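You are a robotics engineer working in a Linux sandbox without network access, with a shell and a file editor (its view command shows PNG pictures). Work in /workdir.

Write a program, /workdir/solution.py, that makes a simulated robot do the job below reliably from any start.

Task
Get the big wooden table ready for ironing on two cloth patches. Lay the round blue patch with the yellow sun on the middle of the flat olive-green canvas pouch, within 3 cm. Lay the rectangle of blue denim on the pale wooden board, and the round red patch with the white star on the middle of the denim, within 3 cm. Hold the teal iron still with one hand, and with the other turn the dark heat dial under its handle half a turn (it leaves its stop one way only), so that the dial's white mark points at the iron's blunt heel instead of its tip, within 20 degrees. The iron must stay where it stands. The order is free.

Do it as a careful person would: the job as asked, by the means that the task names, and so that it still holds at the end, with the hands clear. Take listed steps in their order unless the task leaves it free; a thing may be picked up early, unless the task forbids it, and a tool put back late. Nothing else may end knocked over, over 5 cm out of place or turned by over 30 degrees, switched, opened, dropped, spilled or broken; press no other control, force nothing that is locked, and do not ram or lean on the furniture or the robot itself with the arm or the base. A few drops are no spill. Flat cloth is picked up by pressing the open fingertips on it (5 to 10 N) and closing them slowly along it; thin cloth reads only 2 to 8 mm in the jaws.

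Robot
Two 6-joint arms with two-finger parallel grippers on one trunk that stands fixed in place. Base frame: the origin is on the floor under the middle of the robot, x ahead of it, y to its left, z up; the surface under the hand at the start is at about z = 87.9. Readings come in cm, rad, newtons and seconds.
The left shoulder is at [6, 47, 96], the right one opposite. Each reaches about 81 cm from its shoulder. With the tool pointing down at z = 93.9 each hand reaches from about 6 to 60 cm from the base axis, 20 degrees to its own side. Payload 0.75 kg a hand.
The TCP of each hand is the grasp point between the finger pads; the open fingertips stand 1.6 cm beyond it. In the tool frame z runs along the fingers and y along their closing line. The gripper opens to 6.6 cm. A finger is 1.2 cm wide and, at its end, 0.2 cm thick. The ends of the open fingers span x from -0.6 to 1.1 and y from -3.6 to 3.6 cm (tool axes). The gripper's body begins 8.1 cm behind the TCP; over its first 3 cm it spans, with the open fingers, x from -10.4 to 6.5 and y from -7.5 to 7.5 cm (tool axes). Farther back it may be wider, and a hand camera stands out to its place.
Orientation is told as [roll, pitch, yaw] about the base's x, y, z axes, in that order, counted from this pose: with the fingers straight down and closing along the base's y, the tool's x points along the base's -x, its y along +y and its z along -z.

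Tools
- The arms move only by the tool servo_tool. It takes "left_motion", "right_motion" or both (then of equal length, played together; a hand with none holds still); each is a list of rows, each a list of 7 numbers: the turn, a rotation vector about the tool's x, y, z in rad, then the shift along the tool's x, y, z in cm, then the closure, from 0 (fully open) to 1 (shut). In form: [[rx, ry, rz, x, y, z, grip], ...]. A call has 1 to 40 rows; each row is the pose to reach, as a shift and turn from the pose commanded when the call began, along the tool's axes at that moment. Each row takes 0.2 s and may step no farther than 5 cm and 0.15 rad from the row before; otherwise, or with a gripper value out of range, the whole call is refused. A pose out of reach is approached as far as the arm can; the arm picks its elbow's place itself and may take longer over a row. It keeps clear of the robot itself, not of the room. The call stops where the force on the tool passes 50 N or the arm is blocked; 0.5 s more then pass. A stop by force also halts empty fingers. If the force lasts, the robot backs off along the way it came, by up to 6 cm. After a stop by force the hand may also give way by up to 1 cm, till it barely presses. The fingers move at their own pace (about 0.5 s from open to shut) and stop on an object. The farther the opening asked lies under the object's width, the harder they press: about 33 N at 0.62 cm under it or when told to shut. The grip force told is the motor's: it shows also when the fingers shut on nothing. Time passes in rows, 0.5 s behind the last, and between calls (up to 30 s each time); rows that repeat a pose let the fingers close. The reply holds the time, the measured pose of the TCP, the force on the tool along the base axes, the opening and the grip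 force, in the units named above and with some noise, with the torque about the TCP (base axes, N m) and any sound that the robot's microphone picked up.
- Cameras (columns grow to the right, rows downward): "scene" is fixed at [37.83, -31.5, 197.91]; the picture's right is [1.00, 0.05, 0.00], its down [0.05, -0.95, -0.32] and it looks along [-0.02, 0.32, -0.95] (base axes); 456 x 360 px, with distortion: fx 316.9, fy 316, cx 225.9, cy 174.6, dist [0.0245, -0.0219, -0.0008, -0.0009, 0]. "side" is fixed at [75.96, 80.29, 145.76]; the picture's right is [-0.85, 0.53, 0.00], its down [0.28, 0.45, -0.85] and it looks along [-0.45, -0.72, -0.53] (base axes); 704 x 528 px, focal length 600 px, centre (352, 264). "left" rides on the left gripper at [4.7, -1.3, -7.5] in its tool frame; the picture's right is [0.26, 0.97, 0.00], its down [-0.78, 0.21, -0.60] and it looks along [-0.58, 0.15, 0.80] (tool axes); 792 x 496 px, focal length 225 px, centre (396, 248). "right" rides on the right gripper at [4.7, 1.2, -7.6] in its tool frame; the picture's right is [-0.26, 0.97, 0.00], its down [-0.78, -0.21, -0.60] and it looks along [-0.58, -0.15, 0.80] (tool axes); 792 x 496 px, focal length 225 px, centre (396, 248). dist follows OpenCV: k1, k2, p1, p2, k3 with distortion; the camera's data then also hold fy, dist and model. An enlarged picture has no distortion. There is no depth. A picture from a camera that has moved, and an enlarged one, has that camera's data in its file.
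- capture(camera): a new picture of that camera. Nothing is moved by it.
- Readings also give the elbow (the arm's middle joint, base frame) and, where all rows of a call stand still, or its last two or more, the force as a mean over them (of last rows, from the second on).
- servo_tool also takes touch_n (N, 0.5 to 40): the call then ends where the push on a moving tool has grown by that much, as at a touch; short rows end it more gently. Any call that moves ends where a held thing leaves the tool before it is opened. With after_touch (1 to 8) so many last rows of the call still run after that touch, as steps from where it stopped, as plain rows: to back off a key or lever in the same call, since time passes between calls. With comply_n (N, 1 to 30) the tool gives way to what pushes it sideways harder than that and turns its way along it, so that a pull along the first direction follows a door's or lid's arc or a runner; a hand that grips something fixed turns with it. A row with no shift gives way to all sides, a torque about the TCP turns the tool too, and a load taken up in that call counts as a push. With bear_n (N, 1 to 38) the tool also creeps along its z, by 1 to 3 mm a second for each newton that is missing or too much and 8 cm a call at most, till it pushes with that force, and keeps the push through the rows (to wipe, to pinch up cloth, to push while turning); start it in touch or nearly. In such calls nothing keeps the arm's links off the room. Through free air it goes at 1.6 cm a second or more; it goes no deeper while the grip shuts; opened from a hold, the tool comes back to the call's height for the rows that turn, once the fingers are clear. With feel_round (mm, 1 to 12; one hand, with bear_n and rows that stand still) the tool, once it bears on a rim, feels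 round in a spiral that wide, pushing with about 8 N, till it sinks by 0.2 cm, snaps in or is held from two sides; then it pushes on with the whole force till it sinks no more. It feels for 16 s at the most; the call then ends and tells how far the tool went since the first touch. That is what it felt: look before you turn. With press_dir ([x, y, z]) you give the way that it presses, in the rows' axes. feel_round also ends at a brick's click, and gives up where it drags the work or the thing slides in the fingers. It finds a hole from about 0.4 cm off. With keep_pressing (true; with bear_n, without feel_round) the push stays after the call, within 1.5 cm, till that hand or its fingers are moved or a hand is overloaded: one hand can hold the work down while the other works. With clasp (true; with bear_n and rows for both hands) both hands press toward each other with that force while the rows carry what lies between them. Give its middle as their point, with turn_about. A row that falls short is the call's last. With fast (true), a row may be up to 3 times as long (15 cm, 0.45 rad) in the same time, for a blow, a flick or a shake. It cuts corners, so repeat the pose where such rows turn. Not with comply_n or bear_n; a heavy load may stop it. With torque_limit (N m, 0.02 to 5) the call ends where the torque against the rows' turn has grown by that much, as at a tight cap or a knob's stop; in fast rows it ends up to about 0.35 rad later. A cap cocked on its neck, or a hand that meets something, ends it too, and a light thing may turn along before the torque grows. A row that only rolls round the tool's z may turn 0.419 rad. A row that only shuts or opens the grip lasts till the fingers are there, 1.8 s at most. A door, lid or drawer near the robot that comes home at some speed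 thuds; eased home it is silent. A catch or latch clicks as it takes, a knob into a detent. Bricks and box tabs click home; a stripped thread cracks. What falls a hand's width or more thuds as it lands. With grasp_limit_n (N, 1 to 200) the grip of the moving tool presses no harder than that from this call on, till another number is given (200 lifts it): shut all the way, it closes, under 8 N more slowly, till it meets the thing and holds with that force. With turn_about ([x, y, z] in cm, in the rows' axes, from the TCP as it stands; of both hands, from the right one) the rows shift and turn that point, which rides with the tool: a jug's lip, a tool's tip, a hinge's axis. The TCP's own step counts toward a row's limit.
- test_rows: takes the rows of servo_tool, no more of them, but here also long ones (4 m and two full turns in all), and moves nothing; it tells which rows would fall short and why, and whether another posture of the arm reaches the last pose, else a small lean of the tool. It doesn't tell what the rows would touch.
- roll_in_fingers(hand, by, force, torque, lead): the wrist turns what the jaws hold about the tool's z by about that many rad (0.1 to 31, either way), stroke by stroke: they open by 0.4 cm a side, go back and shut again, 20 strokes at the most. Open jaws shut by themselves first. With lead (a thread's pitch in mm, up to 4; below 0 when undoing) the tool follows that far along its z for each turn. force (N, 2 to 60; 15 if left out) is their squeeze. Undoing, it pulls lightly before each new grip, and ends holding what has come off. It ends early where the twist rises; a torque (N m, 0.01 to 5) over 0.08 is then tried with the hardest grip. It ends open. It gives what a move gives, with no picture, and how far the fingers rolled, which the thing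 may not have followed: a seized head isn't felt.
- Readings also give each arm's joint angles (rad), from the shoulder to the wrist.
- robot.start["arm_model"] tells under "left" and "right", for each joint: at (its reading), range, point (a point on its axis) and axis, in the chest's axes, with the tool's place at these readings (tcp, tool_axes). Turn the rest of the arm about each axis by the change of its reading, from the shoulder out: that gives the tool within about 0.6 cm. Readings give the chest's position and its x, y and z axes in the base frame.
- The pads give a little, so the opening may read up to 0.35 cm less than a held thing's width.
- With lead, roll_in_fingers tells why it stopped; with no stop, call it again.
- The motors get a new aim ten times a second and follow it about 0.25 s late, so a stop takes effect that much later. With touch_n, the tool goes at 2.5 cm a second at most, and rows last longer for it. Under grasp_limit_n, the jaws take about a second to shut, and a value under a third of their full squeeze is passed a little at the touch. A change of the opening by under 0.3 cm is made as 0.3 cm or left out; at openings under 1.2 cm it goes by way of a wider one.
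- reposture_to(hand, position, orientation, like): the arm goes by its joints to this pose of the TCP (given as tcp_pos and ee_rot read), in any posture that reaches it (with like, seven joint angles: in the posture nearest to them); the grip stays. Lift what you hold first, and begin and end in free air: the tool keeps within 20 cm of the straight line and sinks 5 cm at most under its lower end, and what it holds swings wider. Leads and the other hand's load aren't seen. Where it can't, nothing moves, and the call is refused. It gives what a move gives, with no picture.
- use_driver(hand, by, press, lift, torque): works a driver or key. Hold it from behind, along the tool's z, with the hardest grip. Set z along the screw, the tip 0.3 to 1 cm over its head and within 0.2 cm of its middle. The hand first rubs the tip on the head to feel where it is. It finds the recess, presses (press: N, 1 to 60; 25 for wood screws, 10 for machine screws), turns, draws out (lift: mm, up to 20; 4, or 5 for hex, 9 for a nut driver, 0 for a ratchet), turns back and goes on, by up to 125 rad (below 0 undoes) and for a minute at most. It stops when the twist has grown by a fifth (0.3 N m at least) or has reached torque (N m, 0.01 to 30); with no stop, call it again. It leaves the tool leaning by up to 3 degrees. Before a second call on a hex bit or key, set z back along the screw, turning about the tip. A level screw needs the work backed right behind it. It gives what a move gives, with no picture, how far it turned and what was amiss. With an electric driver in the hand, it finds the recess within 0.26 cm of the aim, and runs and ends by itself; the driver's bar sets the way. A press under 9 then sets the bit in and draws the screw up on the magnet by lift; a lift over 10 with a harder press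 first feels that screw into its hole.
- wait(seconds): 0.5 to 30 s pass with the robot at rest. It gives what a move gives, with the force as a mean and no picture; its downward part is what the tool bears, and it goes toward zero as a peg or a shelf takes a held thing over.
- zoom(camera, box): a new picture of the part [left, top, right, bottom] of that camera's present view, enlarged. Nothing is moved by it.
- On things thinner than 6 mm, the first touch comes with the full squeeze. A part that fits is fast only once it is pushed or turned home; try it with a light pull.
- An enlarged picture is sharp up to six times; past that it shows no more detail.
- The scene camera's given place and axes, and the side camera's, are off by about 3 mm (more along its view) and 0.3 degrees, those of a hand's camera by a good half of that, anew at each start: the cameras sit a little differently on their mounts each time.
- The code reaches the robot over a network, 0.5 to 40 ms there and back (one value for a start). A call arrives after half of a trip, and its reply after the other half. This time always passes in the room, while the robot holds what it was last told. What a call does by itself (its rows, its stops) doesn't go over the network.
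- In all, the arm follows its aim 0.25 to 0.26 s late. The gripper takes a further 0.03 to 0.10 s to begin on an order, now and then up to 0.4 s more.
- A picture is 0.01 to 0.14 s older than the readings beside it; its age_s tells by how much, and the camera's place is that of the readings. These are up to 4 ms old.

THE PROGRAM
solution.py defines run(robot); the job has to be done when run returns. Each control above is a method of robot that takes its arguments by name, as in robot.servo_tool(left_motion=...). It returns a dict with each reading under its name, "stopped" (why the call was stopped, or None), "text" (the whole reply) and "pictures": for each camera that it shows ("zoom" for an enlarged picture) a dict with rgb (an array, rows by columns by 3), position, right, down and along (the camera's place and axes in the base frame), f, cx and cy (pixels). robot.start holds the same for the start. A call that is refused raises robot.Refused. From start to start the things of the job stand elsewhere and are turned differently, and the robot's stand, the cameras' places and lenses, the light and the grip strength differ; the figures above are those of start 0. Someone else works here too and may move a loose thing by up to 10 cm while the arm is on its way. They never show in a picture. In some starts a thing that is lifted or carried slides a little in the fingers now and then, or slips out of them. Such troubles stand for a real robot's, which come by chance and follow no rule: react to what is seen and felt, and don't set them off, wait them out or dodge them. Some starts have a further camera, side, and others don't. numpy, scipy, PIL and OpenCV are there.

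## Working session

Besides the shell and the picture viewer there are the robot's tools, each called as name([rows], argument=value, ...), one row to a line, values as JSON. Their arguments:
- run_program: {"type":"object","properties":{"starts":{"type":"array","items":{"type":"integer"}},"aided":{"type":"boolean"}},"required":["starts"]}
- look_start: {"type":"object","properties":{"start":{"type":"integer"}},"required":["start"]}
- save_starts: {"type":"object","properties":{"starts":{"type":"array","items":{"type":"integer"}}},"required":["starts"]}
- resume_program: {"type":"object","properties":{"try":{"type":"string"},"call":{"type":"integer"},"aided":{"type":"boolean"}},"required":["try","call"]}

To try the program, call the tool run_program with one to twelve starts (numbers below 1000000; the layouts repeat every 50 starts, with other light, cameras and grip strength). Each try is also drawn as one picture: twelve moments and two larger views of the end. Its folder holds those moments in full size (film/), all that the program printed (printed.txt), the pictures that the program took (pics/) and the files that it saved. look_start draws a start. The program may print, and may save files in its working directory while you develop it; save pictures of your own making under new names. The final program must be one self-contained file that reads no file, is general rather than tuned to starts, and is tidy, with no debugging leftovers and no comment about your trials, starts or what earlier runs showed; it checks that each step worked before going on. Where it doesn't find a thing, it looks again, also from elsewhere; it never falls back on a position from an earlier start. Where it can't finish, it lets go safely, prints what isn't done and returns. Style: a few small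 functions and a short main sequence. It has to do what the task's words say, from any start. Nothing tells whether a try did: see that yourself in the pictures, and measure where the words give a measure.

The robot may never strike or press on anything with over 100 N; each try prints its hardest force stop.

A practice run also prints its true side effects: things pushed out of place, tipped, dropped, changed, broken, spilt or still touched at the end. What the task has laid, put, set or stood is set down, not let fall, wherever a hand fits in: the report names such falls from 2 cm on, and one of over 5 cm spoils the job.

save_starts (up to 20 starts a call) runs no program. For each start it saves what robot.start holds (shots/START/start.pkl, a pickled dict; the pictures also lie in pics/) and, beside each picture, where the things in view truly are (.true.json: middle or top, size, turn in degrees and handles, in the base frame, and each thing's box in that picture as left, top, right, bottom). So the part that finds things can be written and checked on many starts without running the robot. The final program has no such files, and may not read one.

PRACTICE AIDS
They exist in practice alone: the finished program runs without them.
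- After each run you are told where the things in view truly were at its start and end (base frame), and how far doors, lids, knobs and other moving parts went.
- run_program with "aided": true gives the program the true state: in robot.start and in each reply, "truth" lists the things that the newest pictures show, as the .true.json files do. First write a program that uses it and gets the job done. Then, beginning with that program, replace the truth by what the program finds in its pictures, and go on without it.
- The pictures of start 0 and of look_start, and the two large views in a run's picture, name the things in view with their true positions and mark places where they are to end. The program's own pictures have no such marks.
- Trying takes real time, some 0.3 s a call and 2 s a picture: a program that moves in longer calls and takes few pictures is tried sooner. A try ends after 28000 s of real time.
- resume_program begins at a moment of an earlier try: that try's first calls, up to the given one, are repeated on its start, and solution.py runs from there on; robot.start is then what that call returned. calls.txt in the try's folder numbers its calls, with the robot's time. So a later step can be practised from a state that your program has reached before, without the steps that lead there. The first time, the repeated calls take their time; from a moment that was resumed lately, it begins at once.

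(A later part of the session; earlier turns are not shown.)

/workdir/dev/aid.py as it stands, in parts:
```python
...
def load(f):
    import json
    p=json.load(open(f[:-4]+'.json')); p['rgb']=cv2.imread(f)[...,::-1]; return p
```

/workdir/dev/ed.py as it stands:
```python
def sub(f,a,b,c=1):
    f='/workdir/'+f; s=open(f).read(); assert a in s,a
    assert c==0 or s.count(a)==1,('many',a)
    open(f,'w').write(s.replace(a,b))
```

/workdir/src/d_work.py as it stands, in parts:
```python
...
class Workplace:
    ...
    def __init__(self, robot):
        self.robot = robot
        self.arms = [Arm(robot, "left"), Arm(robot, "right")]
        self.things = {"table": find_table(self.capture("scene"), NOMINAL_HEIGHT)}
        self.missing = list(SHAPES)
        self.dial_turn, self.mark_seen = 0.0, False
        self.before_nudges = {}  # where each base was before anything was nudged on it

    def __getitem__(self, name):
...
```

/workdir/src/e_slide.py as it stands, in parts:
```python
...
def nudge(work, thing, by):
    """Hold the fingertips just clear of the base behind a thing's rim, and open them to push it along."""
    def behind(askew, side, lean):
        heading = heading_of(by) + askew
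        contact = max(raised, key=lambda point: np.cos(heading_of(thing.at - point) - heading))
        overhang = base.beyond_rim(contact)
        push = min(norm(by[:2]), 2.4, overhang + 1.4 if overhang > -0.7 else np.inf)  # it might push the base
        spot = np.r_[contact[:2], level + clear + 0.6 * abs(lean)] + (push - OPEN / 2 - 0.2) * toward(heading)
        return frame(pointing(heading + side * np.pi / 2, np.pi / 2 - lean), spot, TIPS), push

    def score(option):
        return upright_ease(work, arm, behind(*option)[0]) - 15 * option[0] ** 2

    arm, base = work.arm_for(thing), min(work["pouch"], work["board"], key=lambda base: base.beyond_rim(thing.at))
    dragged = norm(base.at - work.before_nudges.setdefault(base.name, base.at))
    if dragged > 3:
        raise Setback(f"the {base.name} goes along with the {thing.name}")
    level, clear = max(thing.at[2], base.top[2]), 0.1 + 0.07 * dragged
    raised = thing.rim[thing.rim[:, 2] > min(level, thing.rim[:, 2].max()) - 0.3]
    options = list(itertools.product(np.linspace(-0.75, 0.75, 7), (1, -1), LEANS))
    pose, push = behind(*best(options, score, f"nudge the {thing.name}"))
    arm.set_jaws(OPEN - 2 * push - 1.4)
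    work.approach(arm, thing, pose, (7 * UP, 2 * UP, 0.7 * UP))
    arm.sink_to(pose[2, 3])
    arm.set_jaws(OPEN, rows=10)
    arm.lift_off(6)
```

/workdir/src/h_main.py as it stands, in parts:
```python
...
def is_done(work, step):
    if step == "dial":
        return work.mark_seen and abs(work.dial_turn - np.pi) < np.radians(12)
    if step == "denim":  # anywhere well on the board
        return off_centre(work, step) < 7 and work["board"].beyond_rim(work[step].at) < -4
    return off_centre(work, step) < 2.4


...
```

```bash
cd /workdir; for r in 221 212; do awk '/sink_to|set_jaws<nudge.* 10 /{z=$0; sub(/\] F.*/,"",z); sub(/.*, /,"",z); f=$0; sub(/\] gap.*/,"",f); sub(/.*, /,"",f); printf "%s%s/%s ", ($4~/set_jaws/?"open:":""), z,f; n=1} /SURVEY/{if(n) print "=>",$2,$3,$4; n=0}' runs/067_start$r/log.txt | head -9; grep -m1 "touch_down<slide" runs/067_start$r/log.txt | cut -c50-120; done
```

```text
92.29/5.6 92.13/5.2 91.95/6.4 91.95/5.8 91.94/7.0 91.91/9.3 91.91/10.0 91.93/4.4 open:91.94/4.9 => 1.1 20.3 16.9
92.69/6.9 92.51/7.3 92.32/6.8 92.21/6.8 open:92.23/-1.8 => 1.1 3.2 20.9
92.86/4.2 92.58/3.1 92.34/5.5 open:92.33/2.6 => 1.1 3.2 20.8
92.7/0.3 92.7/5.1 92.7/0.6 open:92.7/2.8 => 1.1 3.2 20.9
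92.47/2.7 92.43/-3.2 92.35/4.3 open:92.29/0.4 => 1.1 3.2 20.8
92.78/6.5 92.6/7.0 92.44/7.0 92.4/7.3 92.09/2.6 open:91.99/-0.2 => 1.1 2.3 19.1
93.26/1.5 93.19/3.0 92.94/4.7 92.58/-1.7 open:92.59/0.3 => 1.1 1.5 1.9
.   0.  -0.   0.5] [37.48, 32.98, 89.95] F [4.8, -1.9, 11.0] gap 3.4 0.
91.73/4.6 91.47/5.9 91.3/7.9 91.12/6.3 open:91.2/0.9 => 2.5 19.4 12.9
91.76/7.3 91.54/7.0 91.5/9.1 91.47/11.3 91.48/5.8 open:91.54/2.7 => 1.5 19.4 12.9
91.86/5.0 91.83/7.1 91.68/6.6 91.45/3.8 open:91.45/5.1 => 1.4 3.6 17.9
92.03/2.2 92.03/-0.7 91.82/-3.8 open:91.66/-1.3 => 1.4 3.6 17.9
92.17/2.9 92.15/6.2 92.06/0.3 open:92.06/0.6 => 1.4 3.6 17.9
91.94/6.1 91.64/5.1 open:91.64/0.9 => 1.4 3.6 17.9
92.04/6.4 91.92/6.0 91.51/6.5 open:91.22/-1.4 => 1.4 2.4 15.6
92.69/1.2 92.51/0.8 92.23/6.1 92.23/2.5 open:92.08/-0.4 => 1.4 2.9 2.7
92.43/4.6 92.26/5.0 92.09/5.7 91.93/5.3 open:91.77/4.4 => 1.4 4.4 1.8
.  -0.   0.   0.5] [40.5, 37.61, 89.56] F [2.2, -0.1, 11.7] gap 3.41 0.
```

```bash
cd /workdir; python3 - <<'EOF'
import sys,json; sys.path.insert(0,'dev')
from ed import sub
sub('src/e_slide.py','''    """Hold the fingertips just clear of the base behind a thing's rim, and open them to push it along."""
''','''    """Hold the fingertips just clear of the base behind a thing's rim, and open them to push it along.

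    They go higher where earlier nudges have dragged the base, and lower where these have missed the thing.
    """
''')
sub('src/e_slide.py','''        push = min(norm(by[:2]), 2.4, overhang + 1.4 if overhang > -0.7 else np.inf)  # it might push the base
''','''        push = min(norm(by[:2]), 2.4, 4.4 - dragged, overhang + 1.4 if overhang > -0.7 else np.inf)
''')
sub('src/e_slide.py','''    dragged = norm(base.at - work.before_nudges.setdefault(base.name, base.at))
    if dragged > 3:
''','''    work.nudges[base.name].append((thing.at, base.at))
    moves = np.diff(work.nudges[base.name], axis=0)
    misses, dragged = (norm(moves[:, 0], axis=1) < 0.5).sum(), norm(moves[:, 1].sum(0))
    if dragged > 3.6:
''')
sub('src/e_slide.py','0.1 + 0.07 * dragged','0.1 + 0.07 * dragged - 0.12 * misses')
sub('src/d_work.py','''        self.before_nudges = {}  # where each base was before anything was nudged on it
''','''        self.nudges = {"pouch": [], "board": []}  # where the thing and this base under it were before each nudge
''')
print([k for k in json.load(open('shots/0/pics/000_scene.true.json'))])
EOF
python3 dev/sheet.py 1 700 start0/pics/000_scene.png
```

```text
['time_s', 'things']
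```

View /workdir/dev/v.png

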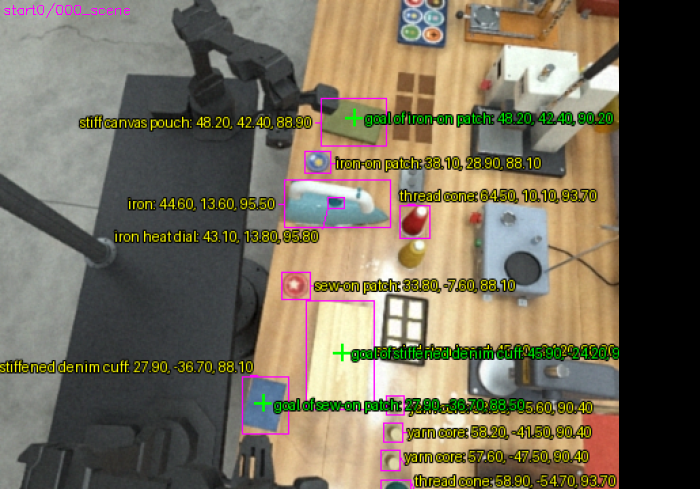

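```bash
cd /workdir; sed -i 's/off_centre(work, step) < 7 and/off_centre(work, step) < 4.8 and/; s/# anywhere well on the board/# it only has to lie well on the board/' src/h_main.py; dev/mk m6
```

```text
1362 solution.py
```

run_program(starts=[207,224,205,210,212,217,220,221,222,229,257,269], aided=true)

```text
start 207: the program ran to its end; ended at 555 s after 294 calls; force stops 0; side effects: none; picture: runs/068_start207/film.png
truly, at the start (base frame, cm): iron-on patch middle [38.2, 34.4, 88.4], turned 110.0 degrees; stiff canvas pouch middle [55.4, 36.1, 89.3], turned -94.0 degrees; stiffened denim cuff middle [34.4, -29.4, 88.4], turned -85.0 degrees; sanded sign board middle [51.0, -21.8, 89.3], turned -94.0 degrees; sew-on patch middle [38.0, -10.3, 88.4], turned -78.0 degrees; iron middle [44.7, 13.5, 95.9], turned -15.0 degrees; iron heat dial middle [46.1, 13.1, 96.2], turned to 0.0 degrees (shut 0.0, open 270.0); thread cone middle [64.8, -51.9, 94.0], turned -145.0 degrees; yarn core middle [63.4, -44.7, 90.8], turned -94.0 degrees; yarn core middle [63.8, -38.8, 90.8], turned -94.0 degrees; yarn core middle [64.3, -32.8, 90.8], turned -94.0 degrees
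truly, at the end (base frame, cm): iron-on patch middle [55.5, 36.2, 90.4], turned 118.0 degrees; stiff canvas pouch middle [55.4, 36.1, 89.3], turned -94.0 degrees; stiffened denim cuff middle [50.9, -22.4, 90.4], turned -48.0 degrees; sanded sign board middle [51.0, -21.8, 89.3], turned -94.0 degrees; sew-on patch middle [51.2, -22.7, 90.7], turned -112.0 degrees; iron middle [44.9, 13.4, 95.9], turned -15.0 degrees; iron heat dial middle [46.3, 13.0, 96.2], turned to 180.0 degrees (shut 0.0, open 270.0)
truly, parts that move: iron heat dial turns from 0 (shut) to 270 (open) degrees: 0 at the start, 0 to 180 on the way, 180 at the end; yarn winder crank turns from 0 (shut) to 360 (open) degrees: 0 at the start, 0 to 0 on the way, 0 at the end; yarn winder spindle turns from 0 (shut) to 360 (open) degrees: 0 at the start, 0 to 0 on the way, 0 at the end; arbor press ram slides from 0 (shut) to 61 (open) mm: -0 at the start, -0 to -0 on the way, -0 at the end
The table is ready for ironing.

start 224: the program ran to its end; ended at 593 s after 308 calls; force stops 0; side effects: none; picture: runs/068_start224/film.png
truly, at the start (base frame, cm): iron-on patch middle [37.6, 26.3, 87.7], turned 64.0 degrees; stiff canvas pouch middle [57.3, 35.6, 88.5], turned -74.0 degrees; stiffened denim cuff middle [40.3, -38.6, 87.7], turned -121.0 degrees; sanded sign board middle [61.4, -25.7, 88.5], turned -88.0 degrees; sew-on patch middle [44.5, -15.4, 87.7], turned -171.0 degrees; iron middle [58.7, 4.8, 95.1], turned 90.0 degrees; iron heat dial middle [58.7, 6.3, 95.4], turned to 0.0 degrees (shut 0.0, open 270.0)
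truly, at the end (base frame, cm): iron-on patch middle [58.0, 35.9, 89.7], turned 78.0 degrees; stiff canvas pouch middle [57.3, 35.6, 88.5], turned -74.0 degrees; stiffened denim cuff middle [61.8, -25.8, 89.7], turned -90.0 degrees; sanded sign board middle [61.4, -25.7, 88.5], turned -88.0 degrees; sew-on patch middle [61.9, -26.0, 90.0], turned 152.0 degrees; iron middle [60.0, 4.6, 95.1], turned 76.0 degrees; iron heat dial middle [60.3, 6.0, 95.4], turned to 179.8 degrees (shut 0.0, open 270.0)
truly, parts that move: iron heat dial turns from 0 (shut) to 270 (open) degrees: 0 at the start, 0 to 179.8 on the way, 179.8 at the end; yarn winder crank turns from 0 (shut) to 360 (open) degrees: 0 at the start, 0 to 0 on the way, 0 at the end
The table is ready for ironing.

start 205: the program ran to its end; ended at 648 s after 348 calls; force stops 0; side effects: none; picture: runs/068_start205/film.png
truly, at the start (base frame, cm): iron-on patch middle [32.9, 46.1, 87.4], turned -10.0 degrees; stiff canvas pouch middle [45.9, 36.0, 88.3], turned -1.0 degrees; stiffened denim cuff middle [42.8, -33.6, 87.4], turned -70.0 degrees; sanded sign board middle [57.4, -18.3, 88.3], turned -83.0 degrees; sew-on patch middle [39.6, -10.8, 87.4], turned -148.0 degrees; iron middle [43.5, 15.3, 94.8], turned 13.0 degrees; iron heat dial middle [45.0, 15.6, 95.2], turned to 0.0 degrees (shut 0.0, open 270.0)
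truly, at the end (base frame, cm): iron-on patch middle [46.4, 36.5, 89.4], turned -22.0 degrees; stiff canvas pouch middle [46.0, 36.0, 88.3], turned -1.0 degrees; stiffened denim cuff middle [57.3, -18.8, 89.4], turned -51.0 degrees; sanded sign board middle [57.4, -18.3, 88.3], turned -83.0 degrees; sew-on patch middle [57.4, -19.2, 89.7], turned 179.0 degrees; iron middle [43.6, 15.1, 94.8], turned 13.0 degrees; iron heat dial middle [45.0, 15.4, 95.2], turned to 180.2 degrees (shut 0.0, open 270.0)
truly, parts that move: iron heat dial turns from 0 (shut) to 270 (open) degrees: 0 at the start, 0 to 180.4 on the way, 180.2 at the end
The table is ready for ironing.

start 210: the program ran to its end; ended at 1075 s after 631 calls; force stops 0; side effects: none; picture: runs/068_start210/film.png
truly, at the start (base frame, cm): iron-on patch middle [40.7, 34.1, 88.9], turned -121.0 degrees; stiff canvas pouch middle [57.4, 33.7, 89.7], turned -105.0 degrees; stiffened denim cuff middle [34.4, -28.1, 88.9], turned 176.0 degrees; sanded sign board middle [50.4, -27.2, 89.7], turned -96.0 degrees; sew-on patch middle [37.8, -15.0, 88.9], turned 7.0 degrees; iron middle [41.1, 4.1, 96.3], turned 82.0 degrees; iron heat dial middle [41.4, 5.6, 96.6], turned to 0.0 degrees (shut 0.0, open 270.0); yarn core middle [61.9, -50.7, 91.2], turned -96.0 degrees; yarn core middle [62.6, -44.7, 91.2], turned -96.0 degrees; thread cone middle [63.1, -57.8, 94.5], turned -147.0 degrees; yarn core middle [63.3, -38.7, 91.2], turned -96.0 degrees
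truly, at the end (base frame, cm): iron-on patch middle [57.6, 33.8, 90.9], turned -120.0 degrees; stiff canvas pouch middle [57.4, 33.7, 89.7], turned -105.0 degrees; stiffened denim cuff middle [51.2, -27.3, 90.9], turned 178.0 degrees; sanded sign board middle [50.4, -27.2, 89.7], turned -96.0 degrees; sew-on patch middle [51.5, -27.5, 91.2], turned -15.0 degrees; iron middle [43.7, 2.4, 96.3], turned 71.0 degrees; iron heat dial middle [44.2, 3.8, 96.6], turned to 0.0 degrees (shut 0.0, open 270.0)
truly, parts that move: iron heat dial turns from 0 (shut) to 270 (open) degrees: 0 at the start, 0 to 0.5 on the way, 0 at the end
Setback: the left arm was stopped: stopped in row 15 (left hand): the held thing left the tool; the commanded pose is now the measured one.
Setback: the iron is nowhere to be seen.
Setback: the iron is nowhere to be seen.
Setback: the left arm was stopped: stopped in row 17 (left hand): the held thing left the tool; the commanded pose is now the measured one.
Setback: the iron is nowhere to be seen.
Setback: the iron is nowhere to be seen.
Setback: the iron is nowhere to be seen.
Not done: dial.

start 212: the program ran to its end; ended at 693 s after 378 calls; force stops 0; side effects: none; picture: runs/068_start212/film.png
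truly, at the start (base frame, cm): iron-on patch middle [36.5, 36.1, 88.1], turned -65.0 degrees; stiff canvas pouch middle [49.5, 37.2, 88.9], turned -81.0 degrees; stiffened denim cuff middle [38.3, -34.0, 88.1], turned 6.0 degrees; sanded sign board middle [54.1, -22.6, 88.9], turned -87.0 degrees; sew-on patch middle [39.6, -21.1, 88.1], turned -77.0 degrees; iron middle [48.3, 10.4, 95.5], turned 113.0 degrees; iron heat dial middle [47.7, 11.8, 95.8], turned to 0.0 degrees (shut 0.0, open 270.0)
truly, at the end (base frame, cm): iron-on patch middle [50.4, 37.3, 90.1], turned -59.0 degrees; stiff canvas pouch middle [49.5, 37.2, 88.9], turned -81.0 degrees; stiffened denim cuff middle [53.6, -22.8, 90.1], turned 55.0 degrees; sanded sign board middle [54.1, -22.6, 88.9], turned -87.0 degrees; sew-on patch middle [54.3, -22.5, 90.4], turned -78.0 degrees; iron middle [48.2, 10.1, 95.5], turned 114.0 degrees; iron heat dial middle [47.6, 11.5, 95.8], turned to 180.2 degrees (shut 0.0, open 270.0)
truly, parts that move: iron heat dial turns from 0 (shut) to 270 (open) degrees: 0 at the start, 0 to 180.5 on the way, 180.2 at the end
The table is ready for ironing.

start 217: the program ran to its end; ended at 586 s after 297 calls; force stops 0; side effects: none; picture: runs/068_start217/film.png
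truly, at the start (base frame, cm): iron-on patch middle [43.9, 45.2, 89.1], turned -89.0 degrees; stiff canvas pouch middle [54.4, 33.5, 90.0], turned -95.0 degrees; stiffened denim cuff middle [33.4, -25.4, 89.1], turned -115.0 degrees; sanded sign board middle [49.2, -24.3, 90.0], turned -95.0 degrees; sew-on patch middle [33.3, -12.8, 89.1], turned 46.0 degrees; iron middle [49.7, 5.5, 96.5], turned -107.0 degrees; iron heat dial middle [49.3, 4.0, 96.9], turned to 0.0 degrees (shut 0.0, open 270.0); yarn core middle [61.2, -47.5, 91.5], turned -95.0 degrees; thread cone middle [62.6, -54.6, 94.7], turned -146.0 degrees; yarn core middle [61.8, -41.5, 91.5], turned -95.0 degrees; yarn core middle [62.3, -35.5, 91.5], turned -95.0 degrees
truly, at the end (base frame, cm): iron-on patch middle [54.2, 33.6, 91.1], turned -92.0 degrees; stiff canvas pouch middle [54.4, 33.5, 90.0], turned -95.0 degrees; stiffened denim cuff middle [49.6, -23.7, 91.1], turned -90.0 degrees; sanded sign board middle [49.2, -24.3, 90.0], turned -95.0 degrees; sew-on patch middle [50.1, -23.9, 91.4], turned 33.0 degrees; iron middle [49.6, 5.3, 96.5], turned -105.0 degrees; iron heat dial middle [49.2, 3.9, 96.9], turned to 179.9 degrees (shut 0.0, open 270.0)
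truly, parts that move: iron heat dial turns from 0 (shut) to 270 (open) degrees: 0 at the start, 0 to 183.2 on the way, 179.9 at the end; yarn winder crank turns from 0 (shut) to 360 (open) degrees: 0 at the start, 0 to 0 on the way, 0 at the end
Setback: the blue patch is not where it was.
The table is ready for ironing.

start 220: the program ran to its end; ended at 579 s after 291 calls; force stops 0; side effects: none; picture: runs/068_start220/film.png
truly, at the start (base frame, cm): iron-on patch middle [33.2, 43.8, 88.0], turned -101.0 degrees; stiff canvas pouch middle [46.3, 37.6, 88.8], turned 95.0 degrees; stiffened denim cuff middle [34.2, -28.3, 88.0], turned 26.0 degrees; sanded sign board middle [48.5, -19.3, 88.8], turned -92.0 degrees; sew-on patch middle [35.5, -15.5, 88.0], turned -14.0 degrees; iron middle [41.5, 13.1, 95.4], turned 14.0 degrees; iron heat dial middle [42.9, 13.4, 95.7], turned to 0.0 degrees (shut 0.0, open 270.0); thread cone middle [65.4, -45.6, 93.6], turned -138.0 degrees; yarn core middle [63.1, -38.6, 90.3], turned -88.0 degrees; yarn core middle [62.9, -32.6, 90.3], turned -88.0 degrees; thread cone middle [62.0, 19.4, 93.6], turned 116.0 degrees; thread cone middle [62.3, 10.4, 93.6], turned 29.0 degrees
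truly, at the end (base frame, cm): iron-on patch middle [46.5, 37.9, 90.0], turned -109.0 degrees; stiff canvas pouch middle [46.3, 37.6, 88.8], turned 95.0 degrees; stiffened denim cuff middle [48.2, -19.8, 90.0], turned 54.0 degrees; sanded sign board middle [48.5, -19.3, 88.8], turned -92.0 degrees; sew-on patch middle [48.7, -20.2, 90.3], turned -43.0 degrees; iron middle [41.5, 13.2, 95.4], turned 13.0 degrees; iron heat dial middle [42.9, 13.6, 95.7], turned to 179.7 degrees (shut 0.0, open 270.0); leather label middle [55.2, 66.1, 88.0], turned -88.0 degrees; leather label middle [55.5, 57.6, 88.0], turned -88.0 degrees; badge blank with artwork middle [55.0, 75.5, 88.6], turned -88.0 degrees
truly, parts that move: iron heat dial turns from 0 (shut) to 270 (open) degrees: 0 at the start, 0 to 181.9 on the way, 179.7 at the end; yarn winder crank turns from 0 (shut) to 360 (open) degrees: 0 at the start, 0 to 0 on the way, 0 at the end; yarn winder spindle turns from 0 (shut) to 360 (open) degrees: 0 at the start, 0 to 0 on the way, 0 at the end; arbor press ram slides from 0 (shut) to 61 (open) mm: -0 at the start, -0 to -0 on the way, -0 at the end
The table is ready for ironing.

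start 221: the program ran to its end; ended at 598 s after 314 calls; force stops 0; side effects: none; picture: runs/068_start221/film.png
truly, at the start (base frame, cm): iron-on patch middle [33.2, 32.2, 88.5], turned -98.0 degrees; stiff canvas pouch middle [46.3, 38.9, 89.4], turned 103.0 degrees; stiffened denim cuff middle [39.3, -36.7, 88.5], turned 17.0 degrees; sanded sign board middle [53.9, -22.8, 89.4], turned -85.0 degrees; sew-on patch middle [36.3, -20.1, 88.5], turned -23.0 degrees; iron middle [44.4, 12.7, 95.9], turned -157.0 degrees; iron heat dial middle [43.0, 12.1, 96.3], turned to 0.0 degrees (shut 0.0, open 270.0); thread cone middle [65.6, 14.4, 94.1], turned 119.0 degrees
truly, at the end (base frame, cm): iron-on patch middle [47.1, 39.4, 90.5], turned -106.0 degrees; stiff canvas pouch middle [46.3, 38.9, 89.4], turned 103.0 degrees; stiffened denim cuff middle [54.8, -22.8, 90.5], turned 53.0 degrees; sanded sign board middle [53.8, -22.8, 89.4], turned -85.0 degrees; sew-on patch middle [54.8, -22.6, 90.8], turned -21.0 degrees; iron middle [44.5, 12.7, 95.9], turned -158.0 degrees; iron heat dial middle [43.1, 12.1, 96.3], turned to 179.7 degrees (shut 0.0, open 270.0); badge blank with artwork middle [55.7, 70.3, 89.1], turned -85.0 degrees; leather label middle [56.4, 60.8, 88.5], turned -85.0 degrees; badge blank with artwork middle [55.1, 77.0, 89.1], turned -85.0 degrees
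truly, parts that move: iron heat dial turns from 0 (shut) to 270 (open) degrees: 0 at the start, 0 to 188.4 on the way, 179.7 at the end; yarn winder crank turns from 0 (shut) to 360 (open) degrees: 0 at the start, 0 to 0 on the way, 0 at the end
Setback: the denim is not where it was.
The table is ready for ironing.

start 222: the program ran to its end; ended at 533 s after 280 calls; force stops 0; side effects: none; picture: runs/068_start222/film.png
truly, at the start (base frame, cm): iron-on patch middle [33.5, 38.7, 87.3], turned -20.0 degrees; stiff canvas pouch middle [50.4, 42.1, 88.2], turned -98.0 degrees; stiffened denim cuff middle [37.2, -22.2, 87.3], turned -57.0 degrees; sanded sign board middle [53.1, -18.8, 88.2], turned -88.0 degrees; sew-on patch middle [35.9, -10.1, 87.3], turned -42.0 degrees; iron middle [43.1, 19.7, 94.7], turned 1.0 degrees; iron heat dial middle [44.6, 19.7, 95.1], turned to 0.0 degrees (shut 0.0, open 270.0)
truly, at the end (base frame, cm): iron-on patch middle [50.2, 42.2, 89.3], turned -31.0 degrees; stiff canvas pouch middle [50.4, 42.1, 88.2], turned -98.0 degrees; stiffened denim cuff middle [52.9, -19.3, 89.3], turned -49.0 degrees; sanded sign board middle [53.1, -18.8, 88.2], turned -88.0 degrees; sew-on patch middle [53.7, -19.1, 89.6], turned -86.0 degrees; iron middle [43.3, 19.5, 94.7], turned 1.0 degrees; iron heat dial middle [44.8, 19.6, 95.1], turned to 179.9 degrees (shut 0.0, open 270.0)
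truly, parts that move: iron heat dial turns from 0 (shut) to 270 (open) degrees: 0 at the start, 0 to 181.9 on the way, 179.9 at the end; yarn winder crank turns from 0 (shut) to 360 (open) degrees: 0 at the start, 0 to 0 on the way, 0 at the end; yarn winder spindle turns from 0 (shut) to 360 (open) degrees: 0 at the start, 0 to 0 on the way, 0 at the end
The table is ready for ironing.

start 229: the program ran to its end; ended at 743 s after 402 calls; force stops 0; side effects: none; picture: runs/068_start229/film.png
truly, at the start (base frame, cm): iron-on patch middle [35.0, 39.2, 87.9], turned -59.0 degrees; stiff canvas pouch middle [53.6, 35.5, 88.8], turned -96.0 degrees; stiffened denim cuff middle [37.2, -27.1, 87.9], turned 149.0 degrees; sanded sign board middle [58.3, -23.5, 88.8], turned -87.0 degrees; sew-on patch middle [49.2, -5.3, 87.9], turned 31.0 degrees; iron middle [46.3, 13.0, 95.4], turned 19.0 degrees; iron heat dial middle [47.7, 13.5, 95.7], turned to 0.0 degrees (shut 0.0, open 270.0)
truly, at the end (base frame, cm): iron-on patch middle [53.2, 35.7, 89.9], turned -61.0 degrees; stiff canvas pouch middle [53.6, 35.5, 88.8], turned -96.0 degrees; stiffened denim cuff middle [58.1, -23.6, 89.9], turned 164.0 degrees; sanded sign board middle [58.3, -23.5, 88.8], turned -87.0 degrees; sew-on patch middle [58.2, -24.1, 90.2], turned 22.0 degrees; iron middle [45.9, 13.3, 95.4], turned 19.0 degrees; iron heat dial middle [47.3, 13.8, 95.7], turned to 179.8 degrees (shut 0.0, open 270.0)
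truly, parts that move: iron heat dial turns from 0 (shut) to 270 (open) degrees: 0 at the start, 0 to 202.6 on the way, 179.8 at the end; yarn winder crank turns from 0 (shut) to 360 (open) degrees: 0 at the start, 0 to 0 on the way, 0 at the end; yarn winder spindle turns from 0 (shut) to 360 (open) degrees: 0 at the start, 0 to 0 on the way, 0 at the end; bobbin winder start button slides from 0 (shut) to 4 (open) mm: -0 at the start, -0 to -0 on the way, -0 at the end; bobbin winder power switch turns from 0 (shut) to 90 (open) degrees: 0 at the start, 0 to 0 on the way, 0 at the end
Setback: the blue patch is not where it was.
Setback: the red patch is not in the jaws, which read 0.0 cm.
The table is ready for ironing.

start 257: the program ran to its end; ended at 587 s after 323 calls; force stops 0; side effects: none; picture: runs/068_start257/film.png
truly, at the start (base frame, cm): iron-on patch middle [38.2, 34.4, 88.4], turned 110.0 degrees; stiff canvas pouch middle [55.4, 36.1, 89.3], turned -94.0 degrees; stiffened denim cuff middle [34.4, -29.4, 88.4], turned -85.0 degrees; sanded sign board middle [51.0, -21.8, 89.3], turned -94.0 degrees; sew-on patch middle [38.0, -10.3, 88.4], turned -78.0 degrees; iron middle [44.7, 13.5, 95.9], turned -15.0 degrees; iron heat dial middle [46.1, 13.1, 96.2], turned to 0.0 degrees (shut 0.0, open 270.0); thread cone middle [64.8, -51.9, 94.0], turned -145.0 degrees; yarn core middle [63.4, -44.7, 90.8], turned -94.0 degrees; yarn core middle [63.8, -38.8, 90.8], turned -94.0 degrees
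truly, at the end (base frame, cm): iron-on patch middle [56.1, 36.1, 90.4], turned 118.0 degrees; stiff canvas pouch middle [55.4, 36.1, 89.3], turned -94.0 degrees; stiffened denim cuff middle [50.9, -22.5, 90.4], turned -51.0 degrees; sanded sign board middle [51.0, -21.8, 89.3], turned -94.0 degrees; sew-on patch middle [51.0, -22.9, 90.7], turned -107.0 degrees; iron middle [44.8, 13.4, 95.9], turned -15.0 degrees; iron heat dial middle [46.2, 13.0, 96.2], turned to 169.9 degrees (shut 0.0, open 270.0)
truly, parts that move: iron heat dial turns from 0 (shut) to 270 (open) degrees: 0 at the start, 0 to 190.4 on the way, 169.9 at the end; yarn winder crank turns from 0 (shut) to 360 (open) degrees: 0 at the start, 0 to 0 on the way, 0 at the end; yarn winder spindle turns from 0 (shut) to 360 (open) degrees: 0 at the start, 0 to 0 on the way, 0 at the end
The table is ready for ironing.

start 269: the program ran to its end; ended at 709 s after 387 calls; force stops 0; side effects: none; picture: runs/068_start269/film.png
truly, at the start (base frame, cm): iron-on patch middle [38.9, 47.8, 87.7], turned -143.0 degrees; stiff canvas pouch middle [47.4, 35.2, 88.6], turned -174.0 degrees; stiffened denim cuff middle [36.7, -26.7, 87.7], turned -16.0 degrees; sanded sign board middle [51.1, -21.7, 88.6], turned -91.0 degrees; sew-on patch middle [34.1, -12.3, 87.7], turned 93.0 degrees; iron middle [43.8, 6.5, 95.1], turned -40.0 degrees; iron heat dial middle [44.9, 5.6, 95.5], turned to 0.0 degrees (shut 0.0, open 270.0); yarn core middle [64.9, -43.9, 90.1], turned -91.0 degrees; thread cone middle [66.8, -50.9, 93.3], turned -141.0 degrees; yarn core middle [65.0, -37.9, 90.1], turned -91.0 degrees
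truly, at the end (base frame, cm): iron-on patch middle [47.6, 35.5, 89.7], turned -150.0 degrees; stiff canvas pouch middle [47.4, 35.2, 88.6], turned -174.0 degrees; stiffened denim cuff middle [51.7, -21.6, 89.7], turned 1.0 degrees; sanded sign board middle [51.1, -21.7, 88.6], turned -91.0 degrees; sew-on patch middle [52.1, -21.7, 90.0], turned 63.0 degrees; iron middle [43.8, 6.7, 95.1], turned -43.0 degrees; iron heat dial middle [44.9, 5.7, 95.5], turned to 179.7 degrees (shut 0.0, open 270.0)
truly, parts that move: iron heat dial turns from 0 (shut) to 270 (open) degrees: 0 at the start, 0 to 179.7 on the way, 179.7 at the end; bobbin winder power switch turns from 0 (shut) to 90 (open) degrees: 0 at the start, 0 to 0 on the way, 0 at the end; yarn winder crank turns from 0 (shut) to 360 (open) degrees: 0 at the start, 0 to 0 on the way, 0 at the end; yarn winder spindle turns from 0 (shut) to 360 (open) degrees: 0 at the start, 0 to 0 on the way, 0 at the end
Setback: the blue patch is not where it was.
The table is ready for ironing.
```

```bash
cd /workdir && ls runs | tail -15 && wc -l src/*.py && cat src/g_dial.py
```

```text
067_start212
067_start217
067_start221
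068_start205
068_start207
068_start210
068_start212
068_start217
068_start220
068_start221
068_start222
068_start224
068_start229
068_start257
068_start269
  220 src/a_geometry.py
  233 src/b_vision.py
  195 src/c_arm.py
  183 src/d_work.py
  139 src/e_slide.py
  130 src/f_lay.py
  114 src/g_dial.py
   60 src/h_main.py
 1274 total
# ---------------------------------------------------------------- the dial

DIAL_JAWS = 5.3
DIAL_GRIP, HANDLE_GRIP = (3.3, 4.5), (1.8, 4.6)
FINGER_CORNER = np.array([-0.6, 0, TIPS[2]])


def at_dial(iron, heading, dip, height=0.0):
    """The pose that reaches under the handle to the dial's foot; the heading counts from the iron's heel."""
    spot = (DIAL_X, 0, DIAL_FOOT + height) - 0.25 * toward(heading)
    return iron.pose @ frame(pointing(heading, dip, np.pi), spot, FINGER_CORNER)


def way_to_dial(pose):
    back = -toward(heading_of(pose[:3, 2]))
    return [10 * back + 9 * UP, 7 * back + 3 * UP, 3.5 * back + 1.2 * UP, 0.5 * UP]


def way_to_handle(pose):
    return [-10 * pose[:3, 2] + 4 * UP, -7 * pose[:3, 2] + UP, -4.5 * pose[:3, 2], 0 * UP]


def sweeps(work, arm):
    """The dips and ranges of headings in which a hand can swing round the dial, with score and room taken."""
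    for dip, side in itertools.product((0.34, 0.4, 0.47, 0.56), (90, -90)):
        headings = np.radians(side + np.arange(-25, 26, 2.5))
        poses = [at_dial(work["iron"], heading, dip) for heading in headings]
        eases = [work.ease(arm, *(shifted(pose, by) for by in way_to_dial(pose)), opening=5) for pose in poses]
        for first, last in itertools.combinations(range(len(poses)), 2):
            if 6 <= last - first <= 13 and (ease := min(eases[first:last + 1])) > 0:
                balls = [arm.balls(arm.inverse(poses[k]), DIAL_JAWS) for k in (first, (first + last) // 2, last)]
                yield ease + 0.5 * (last - first), (dip, headings[first], headings[last]), np.vstack(balls)


def holds(work, arm):
    """The poses in which a hand can grip the handle, with score and room taken."""
    knots = placed(work["iron"].pose, HANDLE[:, [2, 0, 1]] * (1, 0, 1))
    spots = ((0, 0.75), (1, 0.3), (2, 0.55), (2, 0.9), (3, 0.5), (4, 0.1))
    for (k, share), heading, dip, side in itertools.product(spots, HEADINGS, np.arange(0.1, 1.6, 0.15), (1, -1)):
        along = knots[k + 1] - knots[k]
        z = pointing(heading, dip)[:, 2]
        y = side * np.cross(z, along) / norm(along)
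        if norm(y) > 0.6:
            pose = frame(np.c_[np.cross(y, z) / norm(y), y / norm(y), z], knots[k] + share * along, (0, 0, 0.4))
            if (ease := work.ease(arm, *(shifted(pose, by) for by in way_to_handle(pose)))) > 0:
                yield ease + pose[2, 0] + 2 * norm(y), pose, arm.balls(arm.inverse(pose), HANDLE_GRIP[1])


def plan_dial(work):
    """Which arm holds the iron, and where, and how the other one swings round the dial."""
    plans = []
    for turner, holder in (work.arms, work.arms[::-1]):
        for (swing, sweep, swept), (grasp, hold, balls) in itertools.product(sweeps(work, turner), holds(work, holder)):
            apart = gaps(balls, swept).min()
            if apart > 1:
                plans.append((1.5 * swing + grasp + 2 * min(apart, 3), holder, hold, turner, sweep))
    return best(plans, lambda plan: plan[0], "hold the iron and turn its dial")[1:]


def read_dial(work, arm):
    """Find the iron in the hand's camera and note the dial's turn, if its mark shows."""
    iron = work["iron"]
    box = work.look(arm, iron).box_round(placed(iron.pose, ring(3.5, DIAL_TOP, DIAL_X)))
    turn = mark_turn(work.hand_view(arm, box), iron, work.dial_turn)
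    if turn is not None:
        work.dial_turn, work.mark_seen = turn, True


def swing(arm, iron, turn, shift=0.0):
    """Take the hand round the dial's axis, and along a shift."""
    def turned(share):
        axis = placed(iron.pose, (DIAL_X, 0, 0))
        return frame(about_z(share * turn), axis + share * shift, axis) @ arm.pose

    arm.follow([turned(share) for share in eased(int(abs(arm.inverse(turned(1)) - arm.joints).max() / 0.06) + 3)])


def stroke(work, arm, start, turn, dip, creep):
    """Pinch the dial at one heading, turn it clockwise while working against the iron's creep, and let it go."""
    arm.settle(at_dial(work["iron"], start, dip, 0.3))
    arm.touch_down(2)
    arm.grip("dial", 20, *DIAL_GRIP)
    work.dial_turn, work.mark_seen = work.dial_turn + turn, False
    swing(arm, work["iron"], -turn, np.clip(-creep, -0.7, 0.7))
    arm.set_jaws(DIAL_JAWS)
    arm.settle(at_dial(work["iron"], start - turn, dip, 0.5))


def turn_dial(work):
    iron = work["iron"]
    holder, hold, turner, (dip, low, high) = plan_dial(work)
    work.approach(holder, iron, hold, way_to_handle(hold))
    holder.grip("iron's handle", 20, *HANDLE_GRIP)
    heading = middle = (low + high) / 2
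    way_in = way_to_dial(at_dial(iron, middle, dip))
    turner.set_jaws(DIAL_JAWS)
    work.approach(turner, iron, at_dial(iron, middle, dip), way_in)
    place = iron.at
    for _ in range(24):
        read_dial(work, turner)
        rest = np.pi - work.dial_turn
        if abs(rest) < np.radians(7):
            break
        turn = np.clip(rest, low - high, high - low)
        swing(turner, iron, middle + turn / 2 - heading)
        read_dial(work, turner)
        stroke(work, turner, middle + turn / 2, turn, dip, iron.at - place)
        heading = middle - turn / 2
    swing(turner, iron, middle - heading)
    turner.glide(shifted(turner.pose, way_in[1]), stride=0.8)
    read_dial(work, turner)
    work.withdraw(holder)
```

```bash
cd /workdir && cat dev/sm dev/lk dev/lg dev/mk; ls runs/068_start210 | head -30; cat runs/068_start210/printed.txt | head -60
```

```text
#!/bin/bash
# sm RUNNO: surveys and setbacks of each try
for r in /workdir/runs/$1_*; do echo "== $(basename $r)"; awk '/SURVEY|SETBACK/{print last, $0} /^[0-9]/{last=$1}' $r/log.txt | sed -e 's/ patch//g' -e 's/SURVEY //' | cut -c1-150; done
#!/bin/bash
# lk RUN from to: raw log, shortened
awk -v a=$2 -v b=$3 '/^[0-9]/{n=$1} n>=a && n<=b' /workdir/runs/$1/log.txt | grep -v "^  fit" | sed -E 's/ \|(iro|pou|boa|red|blu|den).*//; s/  +/ /g; s/ patch//; s/, /,/g; s/<[a-z_]+ ([0-9])/ \1/' | cut -c1-175
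#!/bin/bash
# lg RUN [from to]: log without scene fits and parking
grep -v -e "fit [0-9]* |" -e "park" /workdir/runs/$1/log.txt | sed -e 's/<[a-z_]*<[a-z_]* / /' -e 's/  */ /g' -e 's/, /,/g' -e 's/ tilt 0//' | sed -e ":a;N;\$!ba;s/\\n err/ err/g" -e "s/ F \\[[^]]*\\]//g" | cut -c1-${W:-170} | sed -n "${2:-1},${3:-999}p"
#!/bin/bash
cd /workdir; if [ -z "$1" ]; then cat src/*.py > solution.py; else cat src/*.py dev/aid.py dev/dbg.py dev/$1.py > solution.py; fi; python3 -m py_compile solution.py && wc -l solution.py
calls.txt
film
film.png
fit001.jpg
fit007.jpg
fit008.jpg
fit009.jpg
fit010.jpg
fit011.jpg
fit012.jpg
fit013.jpg
fit015.jpg
fit017.jpg
fit018.jpg
fit019.jpg
fit020.jpg
fit021.jpg
fit027.jpg
fit028.jpg
fit029.jpg
fit030.jpg
fit031.jpg
fit032.jpg
fit034.jpg
fit035.jpg
fit036.jpg
fit037.jpg
fit039.jpg
fit040.jpg
fit041.jpg
Setback: the left arm was stopped: stopped in row 15 (left hand): the held thing left the tool; the commanded pose is now the measured one.
Setback: the iron is nowhere to be seen.
Setback: the iron is nowhere to be seen.
Setback: the left arm was stopped: stopped in row 17 (left hand): the held thing left the tool; the commanded pose is now the measured one.
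Setback: the iron is nowhere to be seen.
Setback: the iron is nowhere to be seen.
Setback: the iron is nowhere to be seen.
Not done: dial.
```

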